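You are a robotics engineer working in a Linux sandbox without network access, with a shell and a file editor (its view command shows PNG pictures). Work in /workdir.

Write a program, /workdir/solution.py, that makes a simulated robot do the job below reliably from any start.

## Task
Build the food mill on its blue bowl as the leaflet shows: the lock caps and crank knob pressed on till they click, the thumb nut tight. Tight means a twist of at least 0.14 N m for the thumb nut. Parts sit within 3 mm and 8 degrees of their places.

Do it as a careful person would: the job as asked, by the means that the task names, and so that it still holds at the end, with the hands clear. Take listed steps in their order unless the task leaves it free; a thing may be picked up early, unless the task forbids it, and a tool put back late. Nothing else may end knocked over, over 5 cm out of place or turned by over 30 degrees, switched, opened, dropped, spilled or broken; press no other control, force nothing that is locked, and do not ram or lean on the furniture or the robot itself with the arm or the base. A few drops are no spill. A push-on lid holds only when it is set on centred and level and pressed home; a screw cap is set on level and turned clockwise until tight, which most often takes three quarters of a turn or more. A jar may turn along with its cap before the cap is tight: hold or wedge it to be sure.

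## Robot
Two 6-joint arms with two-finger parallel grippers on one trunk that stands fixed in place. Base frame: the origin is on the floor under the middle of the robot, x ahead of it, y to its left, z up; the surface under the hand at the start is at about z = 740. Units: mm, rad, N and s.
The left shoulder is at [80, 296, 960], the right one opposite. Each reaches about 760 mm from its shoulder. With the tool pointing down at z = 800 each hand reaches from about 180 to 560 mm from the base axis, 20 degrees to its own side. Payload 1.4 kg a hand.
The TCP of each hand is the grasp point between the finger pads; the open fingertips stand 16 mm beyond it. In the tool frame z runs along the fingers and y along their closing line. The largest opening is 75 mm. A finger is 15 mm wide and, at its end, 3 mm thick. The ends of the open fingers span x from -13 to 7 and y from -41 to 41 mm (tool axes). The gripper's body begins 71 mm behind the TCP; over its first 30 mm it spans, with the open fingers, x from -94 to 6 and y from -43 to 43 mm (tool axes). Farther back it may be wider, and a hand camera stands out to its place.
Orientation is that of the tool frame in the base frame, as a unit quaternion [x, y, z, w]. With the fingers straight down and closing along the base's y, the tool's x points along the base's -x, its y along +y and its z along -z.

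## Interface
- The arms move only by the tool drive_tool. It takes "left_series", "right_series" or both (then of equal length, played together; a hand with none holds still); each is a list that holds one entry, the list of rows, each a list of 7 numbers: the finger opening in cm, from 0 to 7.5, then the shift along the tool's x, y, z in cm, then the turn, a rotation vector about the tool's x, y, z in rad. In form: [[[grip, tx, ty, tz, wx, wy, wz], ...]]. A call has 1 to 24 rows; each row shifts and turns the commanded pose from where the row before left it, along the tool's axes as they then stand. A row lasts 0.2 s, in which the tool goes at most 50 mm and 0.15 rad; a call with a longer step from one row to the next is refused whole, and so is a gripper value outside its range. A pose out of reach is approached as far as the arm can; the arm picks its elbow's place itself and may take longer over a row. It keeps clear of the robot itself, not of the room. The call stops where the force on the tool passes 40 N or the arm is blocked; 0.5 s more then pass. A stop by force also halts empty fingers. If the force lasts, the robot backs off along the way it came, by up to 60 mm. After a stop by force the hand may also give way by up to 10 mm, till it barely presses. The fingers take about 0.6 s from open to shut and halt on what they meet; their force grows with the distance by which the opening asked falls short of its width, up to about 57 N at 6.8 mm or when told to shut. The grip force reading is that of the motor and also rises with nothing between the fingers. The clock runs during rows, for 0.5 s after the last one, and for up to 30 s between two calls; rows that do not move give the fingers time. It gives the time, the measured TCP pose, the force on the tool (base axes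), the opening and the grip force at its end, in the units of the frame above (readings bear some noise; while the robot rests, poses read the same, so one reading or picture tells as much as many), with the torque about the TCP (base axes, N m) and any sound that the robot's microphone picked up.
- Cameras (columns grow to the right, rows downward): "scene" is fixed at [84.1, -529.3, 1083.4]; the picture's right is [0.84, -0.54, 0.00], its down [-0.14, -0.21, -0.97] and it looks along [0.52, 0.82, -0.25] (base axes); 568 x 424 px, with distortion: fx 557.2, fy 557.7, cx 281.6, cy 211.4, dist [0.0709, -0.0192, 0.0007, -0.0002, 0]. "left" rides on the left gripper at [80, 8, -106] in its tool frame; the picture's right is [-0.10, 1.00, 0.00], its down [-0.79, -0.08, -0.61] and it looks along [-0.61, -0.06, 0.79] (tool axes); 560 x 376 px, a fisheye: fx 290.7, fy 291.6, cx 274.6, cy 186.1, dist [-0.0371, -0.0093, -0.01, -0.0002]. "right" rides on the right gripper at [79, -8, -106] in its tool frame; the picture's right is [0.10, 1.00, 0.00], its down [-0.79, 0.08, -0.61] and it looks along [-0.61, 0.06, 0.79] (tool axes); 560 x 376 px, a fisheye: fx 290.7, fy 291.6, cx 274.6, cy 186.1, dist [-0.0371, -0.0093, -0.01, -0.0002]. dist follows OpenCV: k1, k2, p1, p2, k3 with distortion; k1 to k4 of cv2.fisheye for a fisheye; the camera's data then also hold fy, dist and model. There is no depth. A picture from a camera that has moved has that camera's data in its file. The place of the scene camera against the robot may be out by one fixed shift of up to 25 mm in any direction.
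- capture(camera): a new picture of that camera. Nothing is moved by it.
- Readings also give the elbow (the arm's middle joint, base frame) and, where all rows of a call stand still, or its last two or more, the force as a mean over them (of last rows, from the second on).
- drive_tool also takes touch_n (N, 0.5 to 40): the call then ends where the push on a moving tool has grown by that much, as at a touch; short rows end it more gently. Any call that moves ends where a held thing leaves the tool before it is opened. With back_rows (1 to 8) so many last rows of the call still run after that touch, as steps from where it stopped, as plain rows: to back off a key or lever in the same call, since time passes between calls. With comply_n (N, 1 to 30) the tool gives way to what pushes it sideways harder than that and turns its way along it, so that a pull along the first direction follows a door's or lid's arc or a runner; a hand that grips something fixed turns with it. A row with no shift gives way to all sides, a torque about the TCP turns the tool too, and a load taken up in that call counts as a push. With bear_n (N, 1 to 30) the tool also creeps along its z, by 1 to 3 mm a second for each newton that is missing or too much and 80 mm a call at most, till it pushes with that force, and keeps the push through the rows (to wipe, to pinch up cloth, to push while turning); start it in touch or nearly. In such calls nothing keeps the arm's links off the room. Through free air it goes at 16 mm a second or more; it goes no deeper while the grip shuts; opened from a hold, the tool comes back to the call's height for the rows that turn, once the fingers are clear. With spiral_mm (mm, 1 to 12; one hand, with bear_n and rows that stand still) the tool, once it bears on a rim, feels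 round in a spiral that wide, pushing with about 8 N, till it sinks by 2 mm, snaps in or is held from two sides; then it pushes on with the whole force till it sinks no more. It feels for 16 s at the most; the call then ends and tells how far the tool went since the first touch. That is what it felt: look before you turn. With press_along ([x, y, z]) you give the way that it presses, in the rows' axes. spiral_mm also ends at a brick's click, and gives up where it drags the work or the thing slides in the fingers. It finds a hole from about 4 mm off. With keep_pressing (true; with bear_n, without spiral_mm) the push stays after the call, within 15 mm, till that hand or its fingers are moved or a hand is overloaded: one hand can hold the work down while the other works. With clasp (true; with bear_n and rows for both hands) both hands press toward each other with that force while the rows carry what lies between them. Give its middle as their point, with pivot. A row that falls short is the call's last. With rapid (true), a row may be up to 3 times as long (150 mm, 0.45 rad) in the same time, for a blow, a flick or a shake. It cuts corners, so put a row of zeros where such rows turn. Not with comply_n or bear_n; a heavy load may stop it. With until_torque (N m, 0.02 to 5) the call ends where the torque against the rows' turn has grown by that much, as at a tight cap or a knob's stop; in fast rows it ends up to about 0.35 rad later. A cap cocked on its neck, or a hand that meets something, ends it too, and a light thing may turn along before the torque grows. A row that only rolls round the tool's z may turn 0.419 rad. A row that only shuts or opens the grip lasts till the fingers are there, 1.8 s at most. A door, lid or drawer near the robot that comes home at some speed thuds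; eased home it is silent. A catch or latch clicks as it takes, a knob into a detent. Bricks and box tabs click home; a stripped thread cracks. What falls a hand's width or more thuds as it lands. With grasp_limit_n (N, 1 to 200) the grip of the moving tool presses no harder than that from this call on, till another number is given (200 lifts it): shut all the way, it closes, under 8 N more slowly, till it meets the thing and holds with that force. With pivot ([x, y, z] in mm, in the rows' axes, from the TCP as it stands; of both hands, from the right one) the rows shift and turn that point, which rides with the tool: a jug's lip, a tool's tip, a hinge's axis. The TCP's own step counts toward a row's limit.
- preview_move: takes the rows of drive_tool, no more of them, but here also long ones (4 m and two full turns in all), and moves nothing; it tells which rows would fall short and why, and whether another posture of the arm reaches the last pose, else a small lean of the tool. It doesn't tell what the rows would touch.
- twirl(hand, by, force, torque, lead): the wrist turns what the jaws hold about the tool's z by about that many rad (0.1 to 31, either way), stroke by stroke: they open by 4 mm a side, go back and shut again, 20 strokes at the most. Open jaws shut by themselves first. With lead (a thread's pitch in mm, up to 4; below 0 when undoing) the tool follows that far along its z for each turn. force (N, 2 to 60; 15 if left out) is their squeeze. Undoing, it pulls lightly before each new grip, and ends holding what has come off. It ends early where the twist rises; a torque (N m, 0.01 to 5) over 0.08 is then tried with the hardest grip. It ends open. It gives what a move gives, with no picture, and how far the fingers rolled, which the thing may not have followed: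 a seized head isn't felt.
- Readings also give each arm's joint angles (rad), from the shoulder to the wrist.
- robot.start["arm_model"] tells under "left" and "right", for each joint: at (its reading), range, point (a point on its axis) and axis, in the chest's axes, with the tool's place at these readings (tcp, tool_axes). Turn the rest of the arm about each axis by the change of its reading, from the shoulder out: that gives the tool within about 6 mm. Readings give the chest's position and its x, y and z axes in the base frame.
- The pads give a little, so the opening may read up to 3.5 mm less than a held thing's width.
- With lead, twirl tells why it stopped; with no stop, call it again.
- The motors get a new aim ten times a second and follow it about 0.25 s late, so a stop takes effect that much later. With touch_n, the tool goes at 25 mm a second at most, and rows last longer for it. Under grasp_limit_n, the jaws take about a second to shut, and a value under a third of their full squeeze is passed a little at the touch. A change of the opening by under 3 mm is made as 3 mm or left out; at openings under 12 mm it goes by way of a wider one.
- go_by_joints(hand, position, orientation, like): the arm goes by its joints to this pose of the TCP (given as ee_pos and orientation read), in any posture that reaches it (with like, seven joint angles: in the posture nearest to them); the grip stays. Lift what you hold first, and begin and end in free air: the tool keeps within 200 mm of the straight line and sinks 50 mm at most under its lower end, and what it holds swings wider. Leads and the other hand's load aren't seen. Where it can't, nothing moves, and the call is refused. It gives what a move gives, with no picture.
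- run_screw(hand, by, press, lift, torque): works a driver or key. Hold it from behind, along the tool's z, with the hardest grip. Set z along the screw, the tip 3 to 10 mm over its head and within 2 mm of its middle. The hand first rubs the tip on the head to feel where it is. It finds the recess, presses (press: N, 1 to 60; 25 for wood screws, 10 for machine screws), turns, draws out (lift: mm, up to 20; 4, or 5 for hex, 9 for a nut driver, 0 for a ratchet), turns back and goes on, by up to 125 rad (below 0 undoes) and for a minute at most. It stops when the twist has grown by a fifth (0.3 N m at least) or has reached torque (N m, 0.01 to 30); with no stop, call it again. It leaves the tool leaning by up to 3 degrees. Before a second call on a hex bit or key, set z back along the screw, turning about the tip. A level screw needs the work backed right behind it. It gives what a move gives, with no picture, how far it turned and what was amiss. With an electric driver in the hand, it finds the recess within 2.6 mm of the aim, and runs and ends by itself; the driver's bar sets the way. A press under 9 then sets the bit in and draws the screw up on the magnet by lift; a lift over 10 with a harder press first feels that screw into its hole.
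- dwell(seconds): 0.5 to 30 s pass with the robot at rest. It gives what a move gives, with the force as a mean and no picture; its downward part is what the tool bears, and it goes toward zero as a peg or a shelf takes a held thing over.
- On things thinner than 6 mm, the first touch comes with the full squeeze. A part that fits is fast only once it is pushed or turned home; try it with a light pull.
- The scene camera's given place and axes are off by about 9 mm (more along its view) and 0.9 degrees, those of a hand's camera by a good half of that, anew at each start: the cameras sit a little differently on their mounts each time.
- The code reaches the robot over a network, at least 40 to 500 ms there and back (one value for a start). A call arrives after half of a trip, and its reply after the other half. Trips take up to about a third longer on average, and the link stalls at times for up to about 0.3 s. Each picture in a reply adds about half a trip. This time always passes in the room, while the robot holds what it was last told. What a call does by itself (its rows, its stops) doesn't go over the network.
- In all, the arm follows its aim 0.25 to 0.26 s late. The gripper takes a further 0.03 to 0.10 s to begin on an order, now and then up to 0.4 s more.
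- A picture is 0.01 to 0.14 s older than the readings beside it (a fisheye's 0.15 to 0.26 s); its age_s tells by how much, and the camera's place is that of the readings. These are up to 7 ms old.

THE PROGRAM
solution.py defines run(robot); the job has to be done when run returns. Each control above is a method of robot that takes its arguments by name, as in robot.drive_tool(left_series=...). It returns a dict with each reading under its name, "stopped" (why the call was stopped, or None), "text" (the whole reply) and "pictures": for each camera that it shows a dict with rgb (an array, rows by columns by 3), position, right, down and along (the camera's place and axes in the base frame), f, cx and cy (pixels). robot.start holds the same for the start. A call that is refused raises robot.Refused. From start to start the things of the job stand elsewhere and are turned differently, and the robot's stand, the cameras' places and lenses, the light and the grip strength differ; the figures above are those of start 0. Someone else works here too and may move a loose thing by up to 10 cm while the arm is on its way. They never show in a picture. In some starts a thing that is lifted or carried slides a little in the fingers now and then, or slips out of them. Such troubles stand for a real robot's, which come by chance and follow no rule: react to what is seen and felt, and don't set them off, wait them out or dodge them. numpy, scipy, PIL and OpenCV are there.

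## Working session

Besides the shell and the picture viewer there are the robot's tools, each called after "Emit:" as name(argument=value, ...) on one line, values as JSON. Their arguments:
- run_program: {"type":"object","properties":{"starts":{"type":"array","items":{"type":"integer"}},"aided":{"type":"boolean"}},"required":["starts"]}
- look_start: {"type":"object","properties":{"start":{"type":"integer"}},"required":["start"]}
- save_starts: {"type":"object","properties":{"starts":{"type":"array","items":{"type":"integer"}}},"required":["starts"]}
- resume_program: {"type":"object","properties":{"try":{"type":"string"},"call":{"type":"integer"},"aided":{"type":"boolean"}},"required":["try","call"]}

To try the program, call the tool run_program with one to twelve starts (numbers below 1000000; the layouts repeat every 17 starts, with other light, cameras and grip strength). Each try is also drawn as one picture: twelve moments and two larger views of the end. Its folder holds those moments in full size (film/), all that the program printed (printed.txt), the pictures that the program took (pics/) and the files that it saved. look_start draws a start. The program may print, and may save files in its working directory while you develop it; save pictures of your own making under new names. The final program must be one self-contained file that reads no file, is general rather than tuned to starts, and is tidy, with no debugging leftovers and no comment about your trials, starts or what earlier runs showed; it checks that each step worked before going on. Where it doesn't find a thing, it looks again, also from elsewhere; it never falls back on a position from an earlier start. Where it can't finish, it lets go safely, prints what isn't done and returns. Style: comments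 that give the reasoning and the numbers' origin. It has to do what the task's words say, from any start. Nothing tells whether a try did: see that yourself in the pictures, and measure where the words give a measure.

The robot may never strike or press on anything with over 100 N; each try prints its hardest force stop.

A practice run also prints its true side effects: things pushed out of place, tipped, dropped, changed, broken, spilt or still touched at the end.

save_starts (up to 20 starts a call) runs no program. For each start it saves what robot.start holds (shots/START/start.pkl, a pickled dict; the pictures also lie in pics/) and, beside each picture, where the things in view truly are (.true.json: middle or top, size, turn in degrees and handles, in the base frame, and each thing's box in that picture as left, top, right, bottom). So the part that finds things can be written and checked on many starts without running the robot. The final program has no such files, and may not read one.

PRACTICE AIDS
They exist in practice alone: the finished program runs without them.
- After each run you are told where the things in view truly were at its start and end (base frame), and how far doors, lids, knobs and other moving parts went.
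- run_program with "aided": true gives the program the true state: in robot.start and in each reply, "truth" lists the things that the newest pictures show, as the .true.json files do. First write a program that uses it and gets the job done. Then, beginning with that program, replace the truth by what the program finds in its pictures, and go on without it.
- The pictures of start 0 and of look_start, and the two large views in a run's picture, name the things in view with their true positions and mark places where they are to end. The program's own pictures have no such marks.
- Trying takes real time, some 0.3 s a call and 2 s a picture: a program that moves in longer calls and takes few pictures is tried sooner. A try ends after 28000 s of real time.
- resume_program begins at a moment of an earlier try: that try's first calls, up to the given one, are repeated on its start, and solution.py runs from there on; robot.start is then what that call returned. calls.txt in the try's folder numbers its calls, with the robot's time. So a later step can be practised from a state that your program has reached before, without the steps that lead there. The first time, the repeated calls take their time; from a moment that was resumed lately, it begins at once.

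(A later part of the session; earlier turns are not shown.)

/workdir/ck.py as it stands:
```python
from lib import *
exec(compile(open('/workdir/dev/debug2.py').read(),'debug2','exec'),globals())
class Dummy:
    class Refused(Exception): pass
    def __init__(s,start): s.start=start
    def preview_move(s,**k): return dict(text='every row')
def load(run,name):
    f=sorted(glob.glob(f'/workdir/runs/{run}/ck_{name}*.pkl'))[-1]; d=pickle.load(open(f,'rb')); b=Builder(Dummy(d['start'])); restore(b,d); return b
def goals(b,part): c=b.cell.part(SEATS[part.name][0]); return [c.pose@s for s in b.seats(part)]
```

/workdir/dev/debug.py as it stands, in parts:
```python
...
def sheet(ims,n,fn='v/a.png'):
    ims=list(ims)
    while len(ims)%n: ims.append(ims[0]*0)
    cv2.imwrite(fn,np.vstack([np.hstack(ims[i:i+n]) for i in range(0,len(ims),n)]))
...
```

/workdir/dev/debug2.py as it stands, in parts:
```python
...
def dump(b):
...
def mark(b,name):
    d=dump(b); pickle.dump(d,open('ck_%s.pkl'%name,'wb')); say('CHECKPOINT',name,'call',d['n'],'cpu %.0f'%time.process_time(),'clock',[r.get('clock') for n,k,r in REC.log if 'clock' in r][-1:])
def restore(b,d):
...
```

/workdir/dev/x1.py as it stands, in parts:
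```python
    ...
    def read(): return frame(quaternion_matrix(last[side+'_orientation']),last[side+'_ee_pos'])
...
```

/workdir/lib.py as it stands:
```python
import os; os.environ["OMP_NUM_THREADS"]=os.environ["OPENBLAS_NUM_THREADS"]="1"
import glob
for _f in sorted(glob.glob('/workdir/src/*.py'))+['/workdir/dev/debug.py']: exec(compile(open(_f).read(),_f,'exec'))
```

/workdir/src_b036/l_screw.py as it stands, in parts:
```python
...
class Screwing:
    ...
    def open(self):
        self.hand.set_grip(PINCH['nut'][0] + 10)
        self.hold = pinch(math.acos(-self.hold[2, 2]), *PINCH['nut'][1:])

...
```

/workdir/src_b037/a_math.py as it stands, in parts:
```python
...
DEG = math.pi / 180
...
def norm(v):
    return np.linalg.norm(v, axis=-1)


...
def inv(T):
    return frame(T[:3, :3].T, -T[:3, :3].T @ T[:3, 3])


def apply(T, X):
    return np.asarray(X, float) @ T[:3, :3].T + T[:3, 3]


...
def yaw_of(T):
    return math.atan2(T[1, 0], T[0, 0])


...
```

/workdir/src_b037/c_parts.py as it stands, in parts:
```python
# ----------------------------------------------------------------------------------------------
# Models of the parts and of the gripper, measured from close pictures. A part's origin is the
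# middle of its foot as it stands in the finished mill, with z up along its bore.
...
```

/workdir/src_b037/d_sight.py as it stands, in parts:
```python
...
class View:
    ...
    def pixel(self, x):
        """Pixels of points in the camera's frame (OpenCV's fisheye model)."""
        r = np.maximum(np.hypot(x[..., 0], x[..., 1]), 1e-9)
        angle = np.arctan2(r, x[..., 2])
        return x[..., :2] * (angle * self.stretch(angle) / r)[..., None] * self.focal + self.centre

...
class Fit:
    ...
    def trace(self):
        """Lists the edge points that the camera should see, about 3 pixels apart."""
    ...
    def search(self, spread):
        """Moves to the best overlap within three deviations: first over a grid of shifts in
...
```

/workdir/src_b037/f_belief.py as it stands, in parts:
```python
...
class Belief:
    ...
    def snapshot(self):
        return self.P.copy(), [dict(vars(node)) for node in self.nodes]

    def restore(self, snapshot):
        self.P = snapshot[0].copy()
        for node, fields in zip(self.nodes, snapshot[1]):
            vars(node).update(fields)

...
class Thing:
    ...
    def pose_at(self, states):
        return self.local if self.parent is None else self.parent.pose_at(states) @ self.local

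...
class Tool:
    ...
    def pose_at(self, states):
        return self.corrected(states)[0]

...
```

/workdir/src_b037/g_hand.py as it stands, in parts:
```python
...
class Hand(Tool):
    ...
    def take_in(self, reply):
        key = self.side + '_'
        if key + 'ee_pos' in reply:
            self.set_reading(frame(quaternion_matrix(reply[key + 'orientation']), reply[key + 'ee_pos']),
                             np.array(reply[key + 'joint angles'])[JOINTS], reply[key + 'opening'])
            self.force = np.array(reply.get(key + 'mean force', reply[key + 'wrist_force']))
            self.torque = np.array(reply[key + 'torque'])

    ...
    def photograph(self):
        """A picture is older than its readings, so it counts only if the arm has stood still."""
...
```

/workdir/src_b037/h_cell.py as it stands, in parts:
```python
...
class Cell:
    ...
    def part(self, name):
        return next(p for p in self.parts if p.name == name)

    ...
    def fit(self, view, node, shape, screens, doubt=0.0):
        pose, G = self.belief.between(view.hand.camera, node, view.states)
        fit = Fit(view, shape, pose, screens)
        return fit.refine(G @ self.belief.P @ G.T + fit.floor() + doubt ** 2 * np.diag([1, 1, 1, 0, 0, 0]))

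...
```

```bash
cd /workdir && cat > t74.py <<'E'
from ck import *
import re
cases=[]
for f in sorted(glob.glob('runs/038*/trace.txt')):
    run=f.split('/')[1]; lines=open(f).read().split('\n')
    for i,l in enumerate(lines):
        if 'CLOSE' in l:
            d=[x for x in lines[:i] if 'DROP' in x][-1]; m=re.search(r'\(\[(.*?)\], (\d+), (.*?)\) views (\d+) (\d+)',d)
            ck=[x for x in lines[i:] if 'CHECKPOINT' in x][0].split()[2]
            cases.append(dict(run=run,name=l.split()[2],centre=np.array(eval(m[1])),tilt=int(m[2]),yaw=float(m[3]),far=(int(m[4]),int(m[5])),close=tuple(map(int,l.split()[3:5])),ck=ck))
pickle.dump(cases,open('cases.pkl','wb'))
ims=[]
for c in cases:
    b=load(c['run'],c['ck']); L=pickle.load(open('runs/%s/log.pkl'%c['run'],'rb'))['log']
    row=[]
    for i in range(*c['close']):
        n,k,r=L[i]
        if n=='capture' and (i+1==c['close'][1] or L[i+1][0]!='capture'):
            p=r['pictures'][k['camera']]; t=[t for t in r['truth'] if norm(np.array(t['centre'])-c['centre'])<6]
            if not t: continue
            bx=np.array(t[0]['box'] if 'box' in t[0] else [v for kk,v in t[0].items() if 'box' in kk][0]) if not isinstance(t[0].get('box'),dict) else np.array(t[0]['box'][k['camera']])
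            u,v=(bx[:2]+bx[2:])/2; s=max(25,(bx[2:]-bx[:2]).max()*.6)
            im=cv2.getRectSubPix(p['rgb'][:,:,::-1].copy(),(int(2*s),int(2*s)),(float(u),float(v)))
            im=cv2.resize(np.uint8(255*(im/255)**.6),(140,140),interpolation=cv2.INTER_CUBIC); cv2.putText(im,'%s %d'%(c['name'],c['tilt']),(2,12),0,.4,(0,0,255)); row.append(im)
    ims+=(row+[np.zeros((140,140,3),np.uint8)]*3)[:3]
sheet(ims,9)
E
timeout 500 python t74.py; for s in 17:252 18:260 21:256 22:42 24:360 33:236 33:271 29:336; do grep -B4 "^\[${s#*:}\] SETBACK" runs/038_start${s%:*}/trace.txt | cut -c1-130 | tail -4; done
```

```text
[246]   look l bri:0.99 kno:0.91
[252]   look l bow:0.00! bri:0.97 kno:0.93
[252]  picked left open 20.7 slid [ 1.2 -0.1  0.5 -0.1 -1.9  0. ]
[252] SETBACK a pose is out of the left arm's reach
[254]   look l bri:0.92 kno:0.97
[260]   look l bri:0.93 kno:0.96
[260]  picked left open 20.8 slid [ 1.7 -0.3  0.8 -0.3 -2.4  0. ]
[260] SETBACK a pose is out of the left arm's reach
[250]   look l dis:0.98 rot:0.79 bri:0.97 kno:0.74
[256]   look l dis:0.97 rot:0.80 bri:0.97 kno:0.81
[256]  picked left open 20.8 slid [ 0.8 -0.4  0.5 -0.5 -1.   0. ]
[256] SETBACK a pose is out of the left arm's reach
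[37]   look r bow:0.85 dis:0.88 rot:0.68
[42]   look r bow:0.83 dis:0.81 rot:0.73
[42]  picked right open 9.9 slid [-0.   0.1  1.  -0.5 -0.2 -0.1]
[42] SETBACK a pose is out of the right arm's reach
[360]   SURPRISE r rotor
[360]   look r bow:0.69 rot:0.84 dis:0.76
[360]  picked right open 10.8 slid [-0.1  0.2 -0.2  0.9 -1.   0. ]
[360] SETBACK a pose is out of the right arm's reach
[227]   look r rot:0.81 nut:0.92
[236]   look r rot:0.85 nut:0.96
[236]  picked right open 25.5 slid [ 0.1  0.   1.   0.  -1.   0. ]
[236] SETBACK a pose is out of the right arm's reach
[265]   look l bow:0.00! cra:0.00! kno:0.91
[271]   look l bow:0.00! cra:0.00! kno:0.94
[271]  picked left open 21.0 slid [ 1.4 -0.4  1.2 -0.7 -2.   0. ]
[271] SETBACK a pose is out of the left arm's reach
[330]  pick left pitch 30 hopper est [549.4 384.3 786.1] y148 t0.0 z740.0 true [549 383 786] y-131 t0 z740
[333]   look l bow:0.73 rot:0.86 hop:0.75
[336]   look l bow:0.70 rot:0.88 hop:0.20!
[336] SETBACK the hopper is not where it was seenTraceback (most recent call last):
  File "/workdir/t74.py", line 21, in <module>
    bx=np.array(t[0]['box'] if 'box' in t[0] else [v for kk,v in t[0].items() if 'box' in kk][0]) if not isinstance(t[0].get('box'),dict) else np.array(t[0]['box'][k['camera']])
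                                                  ~~~~~~~~~~~~~~~~~~~~~~~~~~~~~~~~~~~~~~~~~~~^^^
IndexError: list index out of range
```

View /workdir/v/a.png

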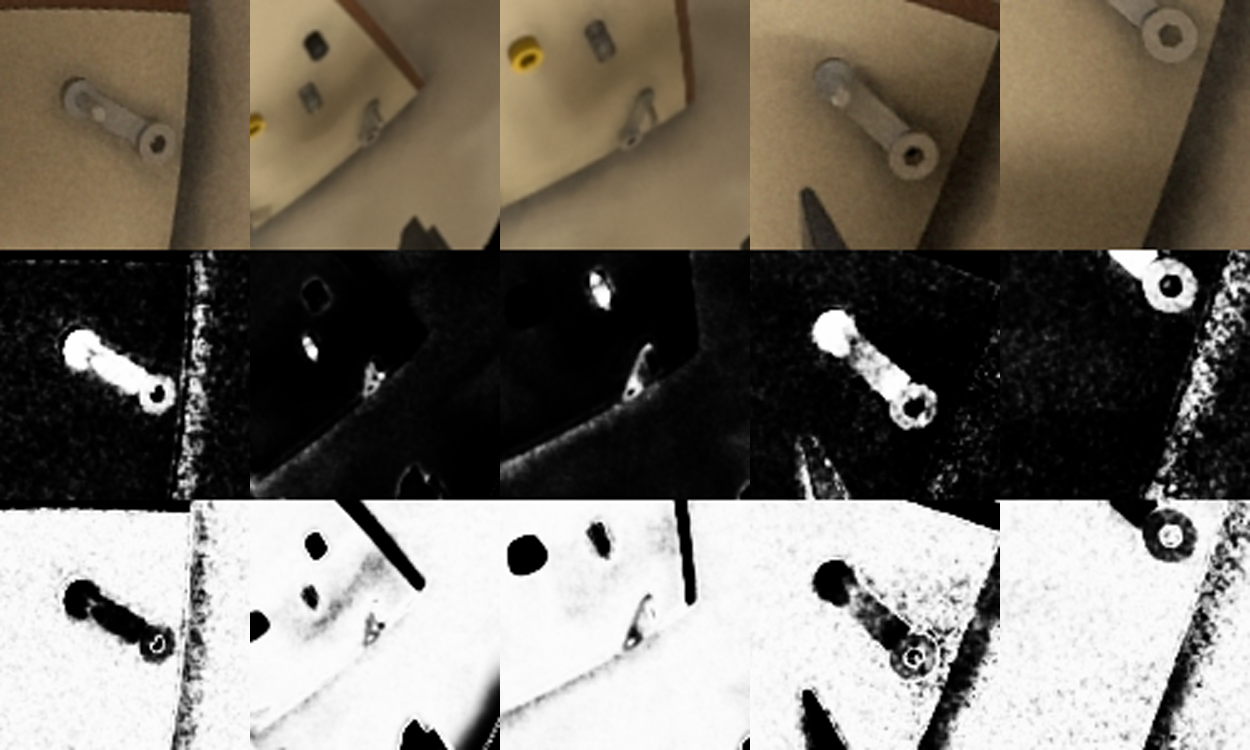

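```bash
cd /workdir && cat >> ck.py <<'E'
_logs={}
def views_of(b,run,a,z):
    """the last picture of each stand between two log entries"""
    if run not in _logs: _logs.clear(); _logs[run]=pickle.load(open(f'/workdir/runs/{run}/log.pkl','rb'))['log']
    L=_logs[run]; c=b.cell; V=[]; keep=b.belief.snapshot()
    for i in range(max(0,a-30),z):
        n,k,r=L[i]
        if n!='capture':
            for h in c.hands: h.take_in(r)
        elif i>=a and (i+1==z or L[i+1][0]!='capture'):
            c.robot.capture=lambda **kw:r; v=getattr(c,k['camera']).photograph(); v.truth=r.get('truth'); V.append(v)
    b.belief.restore(keep)
    return V
def crop(v,point,mm=25,size=140,fit=None,gamma=.6):
    x=apply(inv(v.hand.camera.pose_at(v.states)),point); u,w=v.pixel(x); s=int(mm/norm(x)*v.focal[0])
    im=cv2.getRectSubPix(v.rgb[:,:,::-1].copy(),(2*s,2*s),(float(u),float(w)))
    im=cv2.resize(np.uint8(255*(im/255)**gamma),(size,size),interpolation=cv2.INTER_CUBIC)
    if fit is not None and len(fit.X):
        for p in v.pixel(apply(fit.pose,fit.X)): cv2.circle(im,tuple(np.int32((((p-(u,w))+s)*size/2/s-.5)*8)),5,(0,255,0),-1,cv2.LINE_AA,3)
    return im
E
cat > t75.py <<'E'
from ck import *
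cases=pickle.load(open('cases.pkl','rb')); ims=[]
for c in cases:
    b=load(c['run'],c['ck']); row=[]
    for v in views_of(b,c['run'],*c['close']):
        im=crop(v,c['centre'],45 if c['name'] in('crank','bridge') else 22); cv2.putText(im,'%s %d'%(c['name'],c['tilt']),(2,12),0,.4,(0,0,255)); row.append(im)
    ims+=(row+[np.zeros((140,140,3),np.uint8)]*3)[:3]
sheet(ims,9)
E
timeout 500 python t75.py
```

```text
(no output)
```

View /workdir/v/a.png

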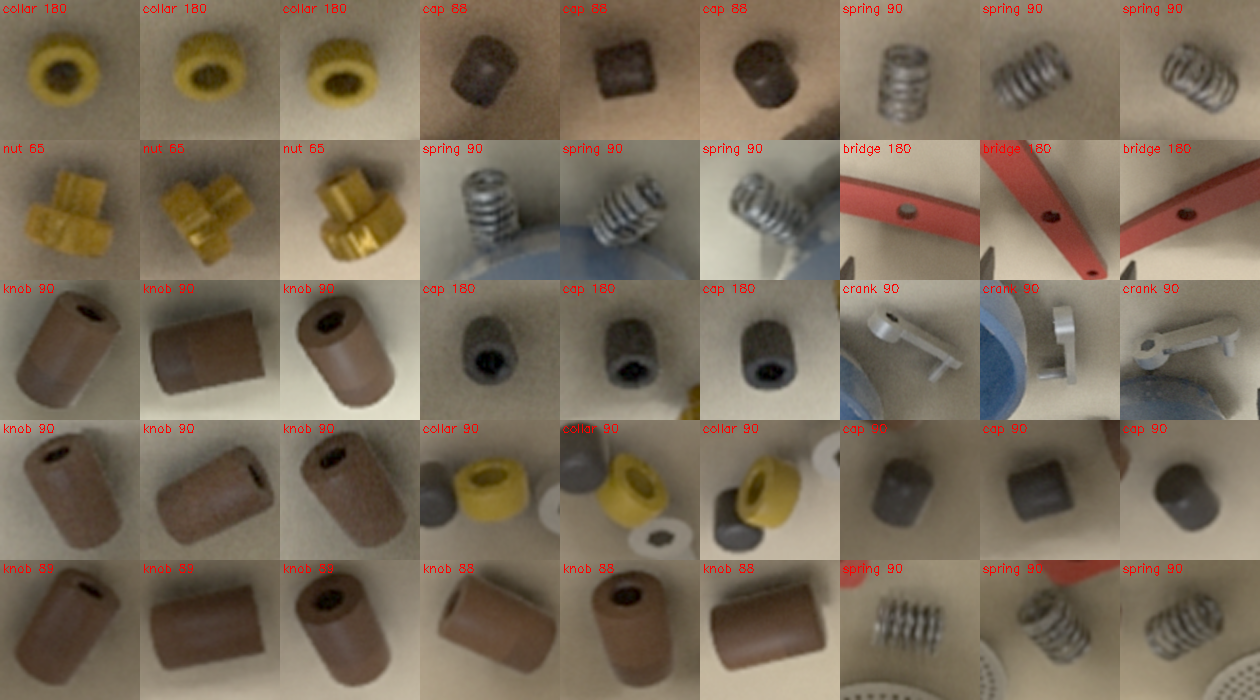

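```bash
cd /workdir && cat ov.py; for s in 67 69; do grep -B9 "can't be made out" runs/037_start$s/trace.txt | cut -c1-150; echo; done; grep -B14 -A1 "no way to hold" runs/037_start62/trace.txt | cut -c1-150; python - <<'E'
import pickle,glob
for f in sorted(glob.glob('/workdir/runs/03[67]*/ck_1_*.pkl'))[:17]:
    s=pickle.load(open(f,'rb'))['start']; print([round(x) for x in s['pictures']['scene']['position']],end=' ')
E
```

```text
import sys,glob,cv2,numpy as np
run=sys.argv[1]; ims=[]; full=sys.argv[2]=='f'
for n in sys.argv[2+full:]:
    f=glob.glob(f'/workdir/runs/{run}/ov/%04d_*.jpg'%int(n))[0]; im=cv2.imread(f)
    im=cv2.resize(im[:,40:1080],None,fx=.66,fy=.66,interpolation=cv2.INTER_AREA) if full else im[0:500,230:890].copy()
    cv2.putText(im,n,(5,20),0,.7,(0,0,255),2); ims.append(im)
k=min(len(ims),2) if len(ims)<=4 else 3
while len(ims)%k: ims.append(ims[0]*0)
im=np.vstack([np.hstack(ims[i:i+k]) for i in range(0,len(ims),k)])
if k==3: im=cv2.resize(im,None,fx=.7,fy=.7,interpolation=cv2.INTER_AREA)
cv2.imwrite('/workdir/v/a.png',im)
[556]   look r bow:0.00! bri:0.92 hop:0.89 cap:0.83
[556]  left cap est [452.7 229.4 873.5] y44 t0.3 z865.3 true [453 228 873] y15 t0 z865 | hopper est [515.2 191.5 830.2] y149 t0.3 z784.1 true [516 190
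[556] == crank
[556] CHECKPOINT 9_556 call 705 cpu 49 clock [831.9]
[559]   look l hop:0.92 bri:0.79 bow:0.78 kno:0.00! cra:0.84
[559]  pick left pitch 22 crank est [370.6 129.9 753.2] y162 t0.4 z740.4 true [371 128 753] y162 t0 z740
[561]   look l bow:0.72 hop:0.91 bri:0.86 cra:0.77
[564]   look l bow:0.70 hop:0.98 bri:0.94! cra:0.86
[575]   look l bow:0.74 hop:0.90 bri:0.97 cra:0.36!
[575] SETBACK the crank can't be made out in the fingers
[575] WITHDRAW left crank False
[579]   look l bow:0.74 hop:0.89 bri:0.97 cra:0.36!
[579] SETBACK the crank can't be made out in the fingers
[579] WITHDRAW left crank False
[584]   look l bow:0.71 hop:0.89 bri:0.97 cra:0.40!
[584] SETBACK the crank can't be made out in the fingers

[626]   !! ['head pan, tilt: [0.524, 1.147]']
[627]   !! ['head pan, tilt: [0.524, 1.147]']
[628]   !! ['head pan, tilt: [0.524, 1.147]']
[629]   !! ['head pan, tilt: [0.524, 1.147]']
[631]   look l cra:0.48
[631]  picked left open 18.6 slid [ 0.9  0.5 -0.8  0.7 -2.7  0. ]
[632]   !! ['head pan, tilt: [0.524, 1.147]']
[633]   !! ['head pan, tilt: [0.524, 1.147]']
[634]   look l bow:0.00! hop:0.82 bri:0.86 rot:0.72 cra:0.42!
[634] SETBACK the crank can't be made out in the fingers

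[994]   look l bow:0.55! hop:0.74 bri:0.67
[996]   look l bow:0.52! hop:0.72 bri:0.66
[996]  crank askew -8.6 (true -9) crank 138/138 rotor -33/147 sd 0.4 nut-rot 178
[998]   look l bow:0.69 hop:0.85 bri:0.67 kno:0.87
[1001]   look l bow:0.60 hop:0.86 bri:0.80 kno:0.92
[1002]  pick left pitch 22 knob est [328.7  75.6 751.1] y116 t89.8 z751.0 true [337  66 751] y-65 t88 z739
[1004]   look l kno:0.80
[1007]   look l kno:0.75
[1013]   look l kno:0.72
[1013]  picked left open 21.0 slid [ 1.2  0.1 -0.2  0.2 -2.8  0. ]
[1016]   look l bow:0.73 hop:0.76! bri:0.00! kno:0.84
[1017]   hover miss [-0.3 -0.1  0.3] F [-0.02  0.31  0.93]
[1020]  lower knob -> 1.0 at [ 0.6  0.1 -0.9] F [-1.09  0.81  6.98]
[1025]   look l bow:0.67 hop:0.00! bri:0.00! kno:0.80
[1025] SETBACK there is no way to hold the knob
[1025] WITHDRAW left None False
[284, -639, 1173] [294, 134, 1718] [159, -613, 1434] [30, -826, 1568] [-8, -879, 1580] [15, -265, 1682] [242, -498, 1636] [211, 197, 1688] [374, 216, 1779] [293, 278, 1752] [208, 85, 1852] [192, -598, 1621] [155, 271, 1737] [67, -852, 1491] [150, -712, 1358] [149, -671, 1359] [254, -632, 1263] 
```

```bash
cd /workdir && grep -B16 "631\]  picked" runs/037_start69/trace.txt | grep -v "head pan" | cut -c1-150; python ov.py 037_start67 564 575 && cp v/a.png v/b.png && ls runs/037_start69/ov | tr '\n' ' ' | grep -o "06[1-3][0-9]_left" | tr '\n' ' '; python ov.py 037_start69 631 634 && cp v/a.png v/c.png; python ov.py 038_start29 333 336; python -c "
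import cv2,numpy as np
cv2.imwrite('/workdir/v/a.png',np.vstack([cv2.imread('/workdir/v/%s.png'%n) for n in 'bca']))"
```

```text
[616]  left cap est [463.5 197.1 873.5] y29 t0.1 z865.3 true [464 201 873] y86 t0 z865 | hopper est [514.2 144.7 830.3] y134 t0.2 z784.2 true [516 149
[616] == crank
[616] CHECKPOINT 9_616 call 785 cpu 56 clock [871.7]
[619]   look l cra:0.82
[619]  pick left pitch 45 crank est [357.  447.6 753.1] y-119 t0.2 z740.2 true [360 448 753] y-118 t0 z740
[622]   look l cra:0.66
[625]   look l cra:0.69
[631]   look l cra:0.48
[631]  picked left open 18.6 slid [ 0.9  0.5 -0.8  0.7 -2.7  0. ]
0614_left 0619_left 0622_left 0625_left 0631_left 0634_left 0639_left 
```

View /workdir/v/a.png

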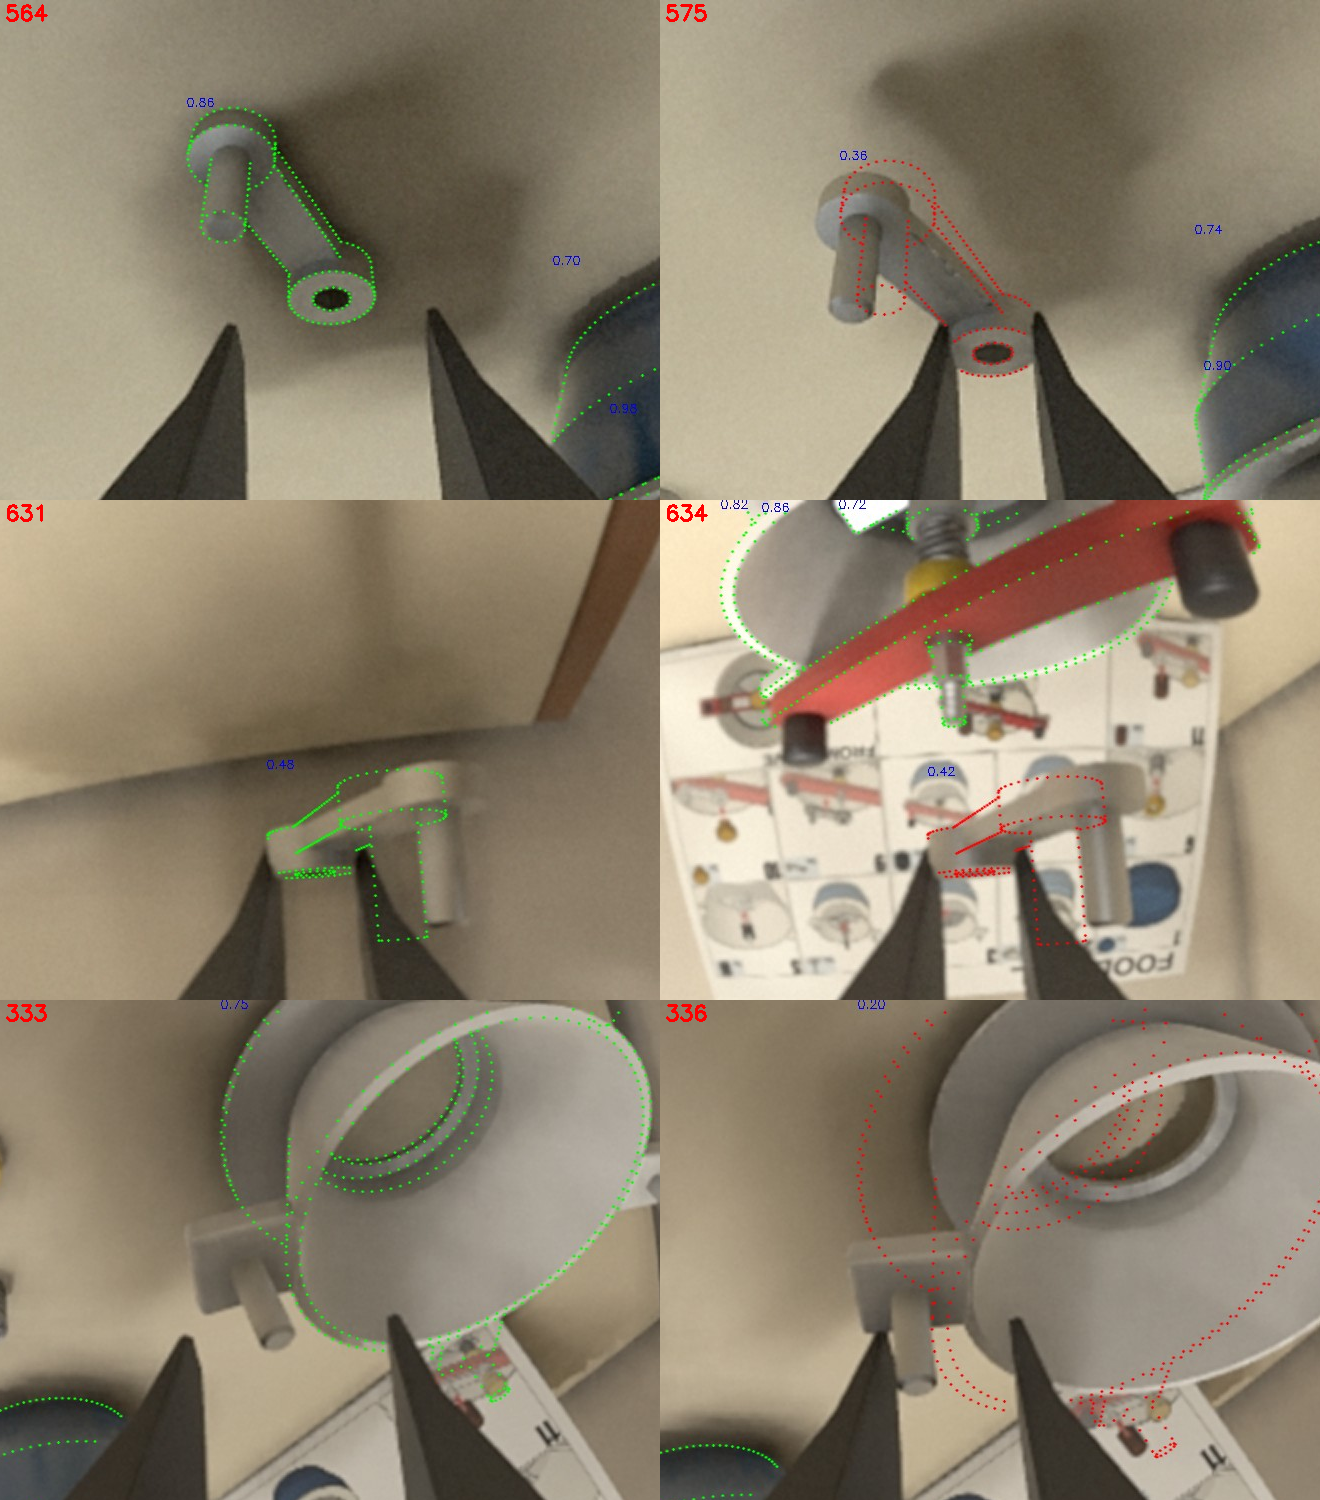

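```bash
cd /workdir && grep -n "hop" runs/038_start29/trace.txt | cut -c1-120 | tail -22; cat > t76.py <<'E'
from ck import *
for n in (3,4,7,10,11):
    try: b=load('038_start29','drop%d.'%n)
    except Exception as e: continue
    h=b.cell.part('hopper'); print(n,h.middle,yaw_of(h.pose)/DEG)
E
sed -i "s/ck_{name}\*.pkl/ck_{name}*pkl/" ck.py; python t76.py; cat t70.py
```

```text
24:[134]   look l bow:0.78 hop:0.69 rot:0.87 col:0.96
45:[206]   look l hop:0.74 bow:0.85 rot:0.78 kno:0.97 spr:0.94 col:0.92 cap:0.86
47:[209]   look l bow:0.87 hop:0.77 rot:0.85 bri:0.92 cap:0.81
48:[211]   look l bow:0.82 hop:0.79 rot:0.86 bri:0.96 cap:0.77
49:[217]   look l bow:0.83! hop:0.76 rot:0.87 bri:0.95 cap:0.88
53:[231]   look l hop:0.73 kno:0.77 col:1.00 cra:0.74
55:[235]   look l hop:0.66 cra:0.84
56:[238]   look l hop:0.63 cra:0.82
57:[245]   look l hop:0.69 cra:0.76
69:[290]   look l hop:0.75 rot:0.89 cra:0.75 spr:0.97 col:0.98 cap:0.93! kno:0.80
70:[293]   look l bow:0.88 hop:0.64 cra:0.92 kno:0.82
72:[296]   look l hop:0.71 cra:0.88 kno:0.86
73:[299]   look l hop:0.77 cra:0.73 kno:0.72
74:[307]   look l hop:0.72 cra:0.74 kno:0.81
78:[322]   look l bow:0.85 hop:0.85 rot:0.77 cra:0.80
79:[325]   look l bow:0.85 hop:0.66 cra:0.88
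80:[327]   look l hop:0.68 cra:0.87
83:[330]   look l bow:0.82 spr:0.85 col:0.00! hop:0.70
84:[330]  pick left pitch 30 hopper est [549.4 384.3 786.1] y148 t0.0 z740.0 true [549 383 786] y-131 t0 z740
85:[333]   look l bow:0.73 rot:0.86 hop:0.75
86:[336]   look l bow:0.70 rot:0.88 hop:0.20!
87:[336] SETBACK the hopper is not where it was seen
3 [549.53 384.14 786.31] 146.05227258641466
4 [549.57 384.15 786.31] 146.05991020975983
7 [549.36 384.55 786.31] 146.039463797459
10 [548.77 384.71 786.23] 146.0544443203325
11 [549.08 384.48 786.12] 146.0173736123957
from ck import *
import sys
mode=int(sys.argv[1])
for run in sys.argv[2:]:
    t0=time.time()
    L=pickle.load(open(f'/workdir/runs/{run}/log.pkl','rb'))
    class R: start=L['start']
    cell=Cell(R); V=[]; T={}
    G=L['log']
    for i,(n,k,r) in enumerate(G[:45]):
        if len(V)>=10: break
        if n=='capture':
            for t in r.get('truth',[]): T.setdefault((t['name'],tuple(t['centre'])),t)
            if G[i+1][0]=='capture' and G[i+1][1]==k: continue
            R.capture=lambda **kw:r; v=getattr(cell,k['camera']).photograph(); v.index=i; V.append(v)
        else:
            for h in cell.hands: h.take_in(r)
    del L,G
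    F=Finder(cell)
    if len({v.hand for v in V[:8]})<2: print(run,'skip',len(V)); continue
    for v in V[:8]: cell.measure_fingers(v)
    for h in cell.hands: F.table_tints[h]=F.table_tint([v for v in V[:8] if v.hand is h])
    F.find_all(V[:8]); out=[]
    for p in cell.parts:
        ts=[t for t in T.values() if TRUE.get(t['name'])==p.name]
        if not p.known: out.append('miss '+p.name+str([np.int32(t['centre'][:2]).tolist() for t in ts]))
        elif not ts or min(norm((p.middle-t['centre'])[:2]) for t in ts)>16: out.append('WRONG '+p.name+str(p.middle.round()))
    print(run,'wall %.0f front %.0f'%(cell.wall,cell.front),'%.0fs'%(time.time()-t0),*out,flush=True)
```

```bash
cd /workdir && cat rp.py ed.py; cat lib.py | head -20
```

```text
# offline replay of a logged run through the current sources
from lib import *
exec(compile(open('/workdir/dev/debug2.py').read(),'debug2','exec'),globals())
import lib
class Diverged(Exception): pass
class Player:
    class Refused(Exception): pass
    def __init__(s,run,until=None):
        s.L=pickle.load(open(f'/workdir/runs/{run}/log.pkl','rb')); s.start=s.L['start']; s.i=0; s.p=list(s.L.get('previews',[])); s.until=until
    def preview_move(s,**k): return dict(text=s.p.pop(0) if s.p else 'every row')
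    def __getattr__(s,name):
        def f(**k):
            G=s.L['log']
            if name=='capture' and 0<s.i<len(G) and G[s.i][0]!=name and G[s.i-1][0]==name: return G[s.i-1][2]
            if s.i>=len(s.L['log']) or s.i==s.until or s.L['log'][s.i][0]!=name: raise Diverged((s.i,name))
            s.i+=1; return s.L['log'][s.i-1][2]
        return f
def play(run,until=None,ck=None):
    os.makedirs('/tmp/rp',exist_ok=True); os.chdir('/tmp/rp')
    b=start(Player(run,until),ck)
    try: b.build()
    except Diverged as e: print('ended',e)
    os.chdir('/workdir'); return b
def sub(f,a,b,n=1):
    p='/workdir/'+(f if '/' in f else 'src/'+f); s=open(p).read(); assert s.count(a)==n,(f,a,s.count(a)); open(p,'w').write(s.replace(a,b))
def between(f,a,b,new):
    p='/workdir/'+(f if '/' in f else 'src/'+f); s=open(p).read(); assert s.count(a)==1,(f,a,s.count(a)); i=s.index(a); j=s.index(b,i+1) if b else len(s); open(p,'w').write(s[:i]+new+s[j:])
import os; os.environ["OMP_NUM_THREADS"]=os.environ["OPENBLAS_NUM_THREADS"]="1"
import glob
for _f in sorted(glob.glob('/workdir/src/*.py'))+['/workdir/dev/debug.py']: exec(compile(open(_f).read(),_f,'exec'))
```

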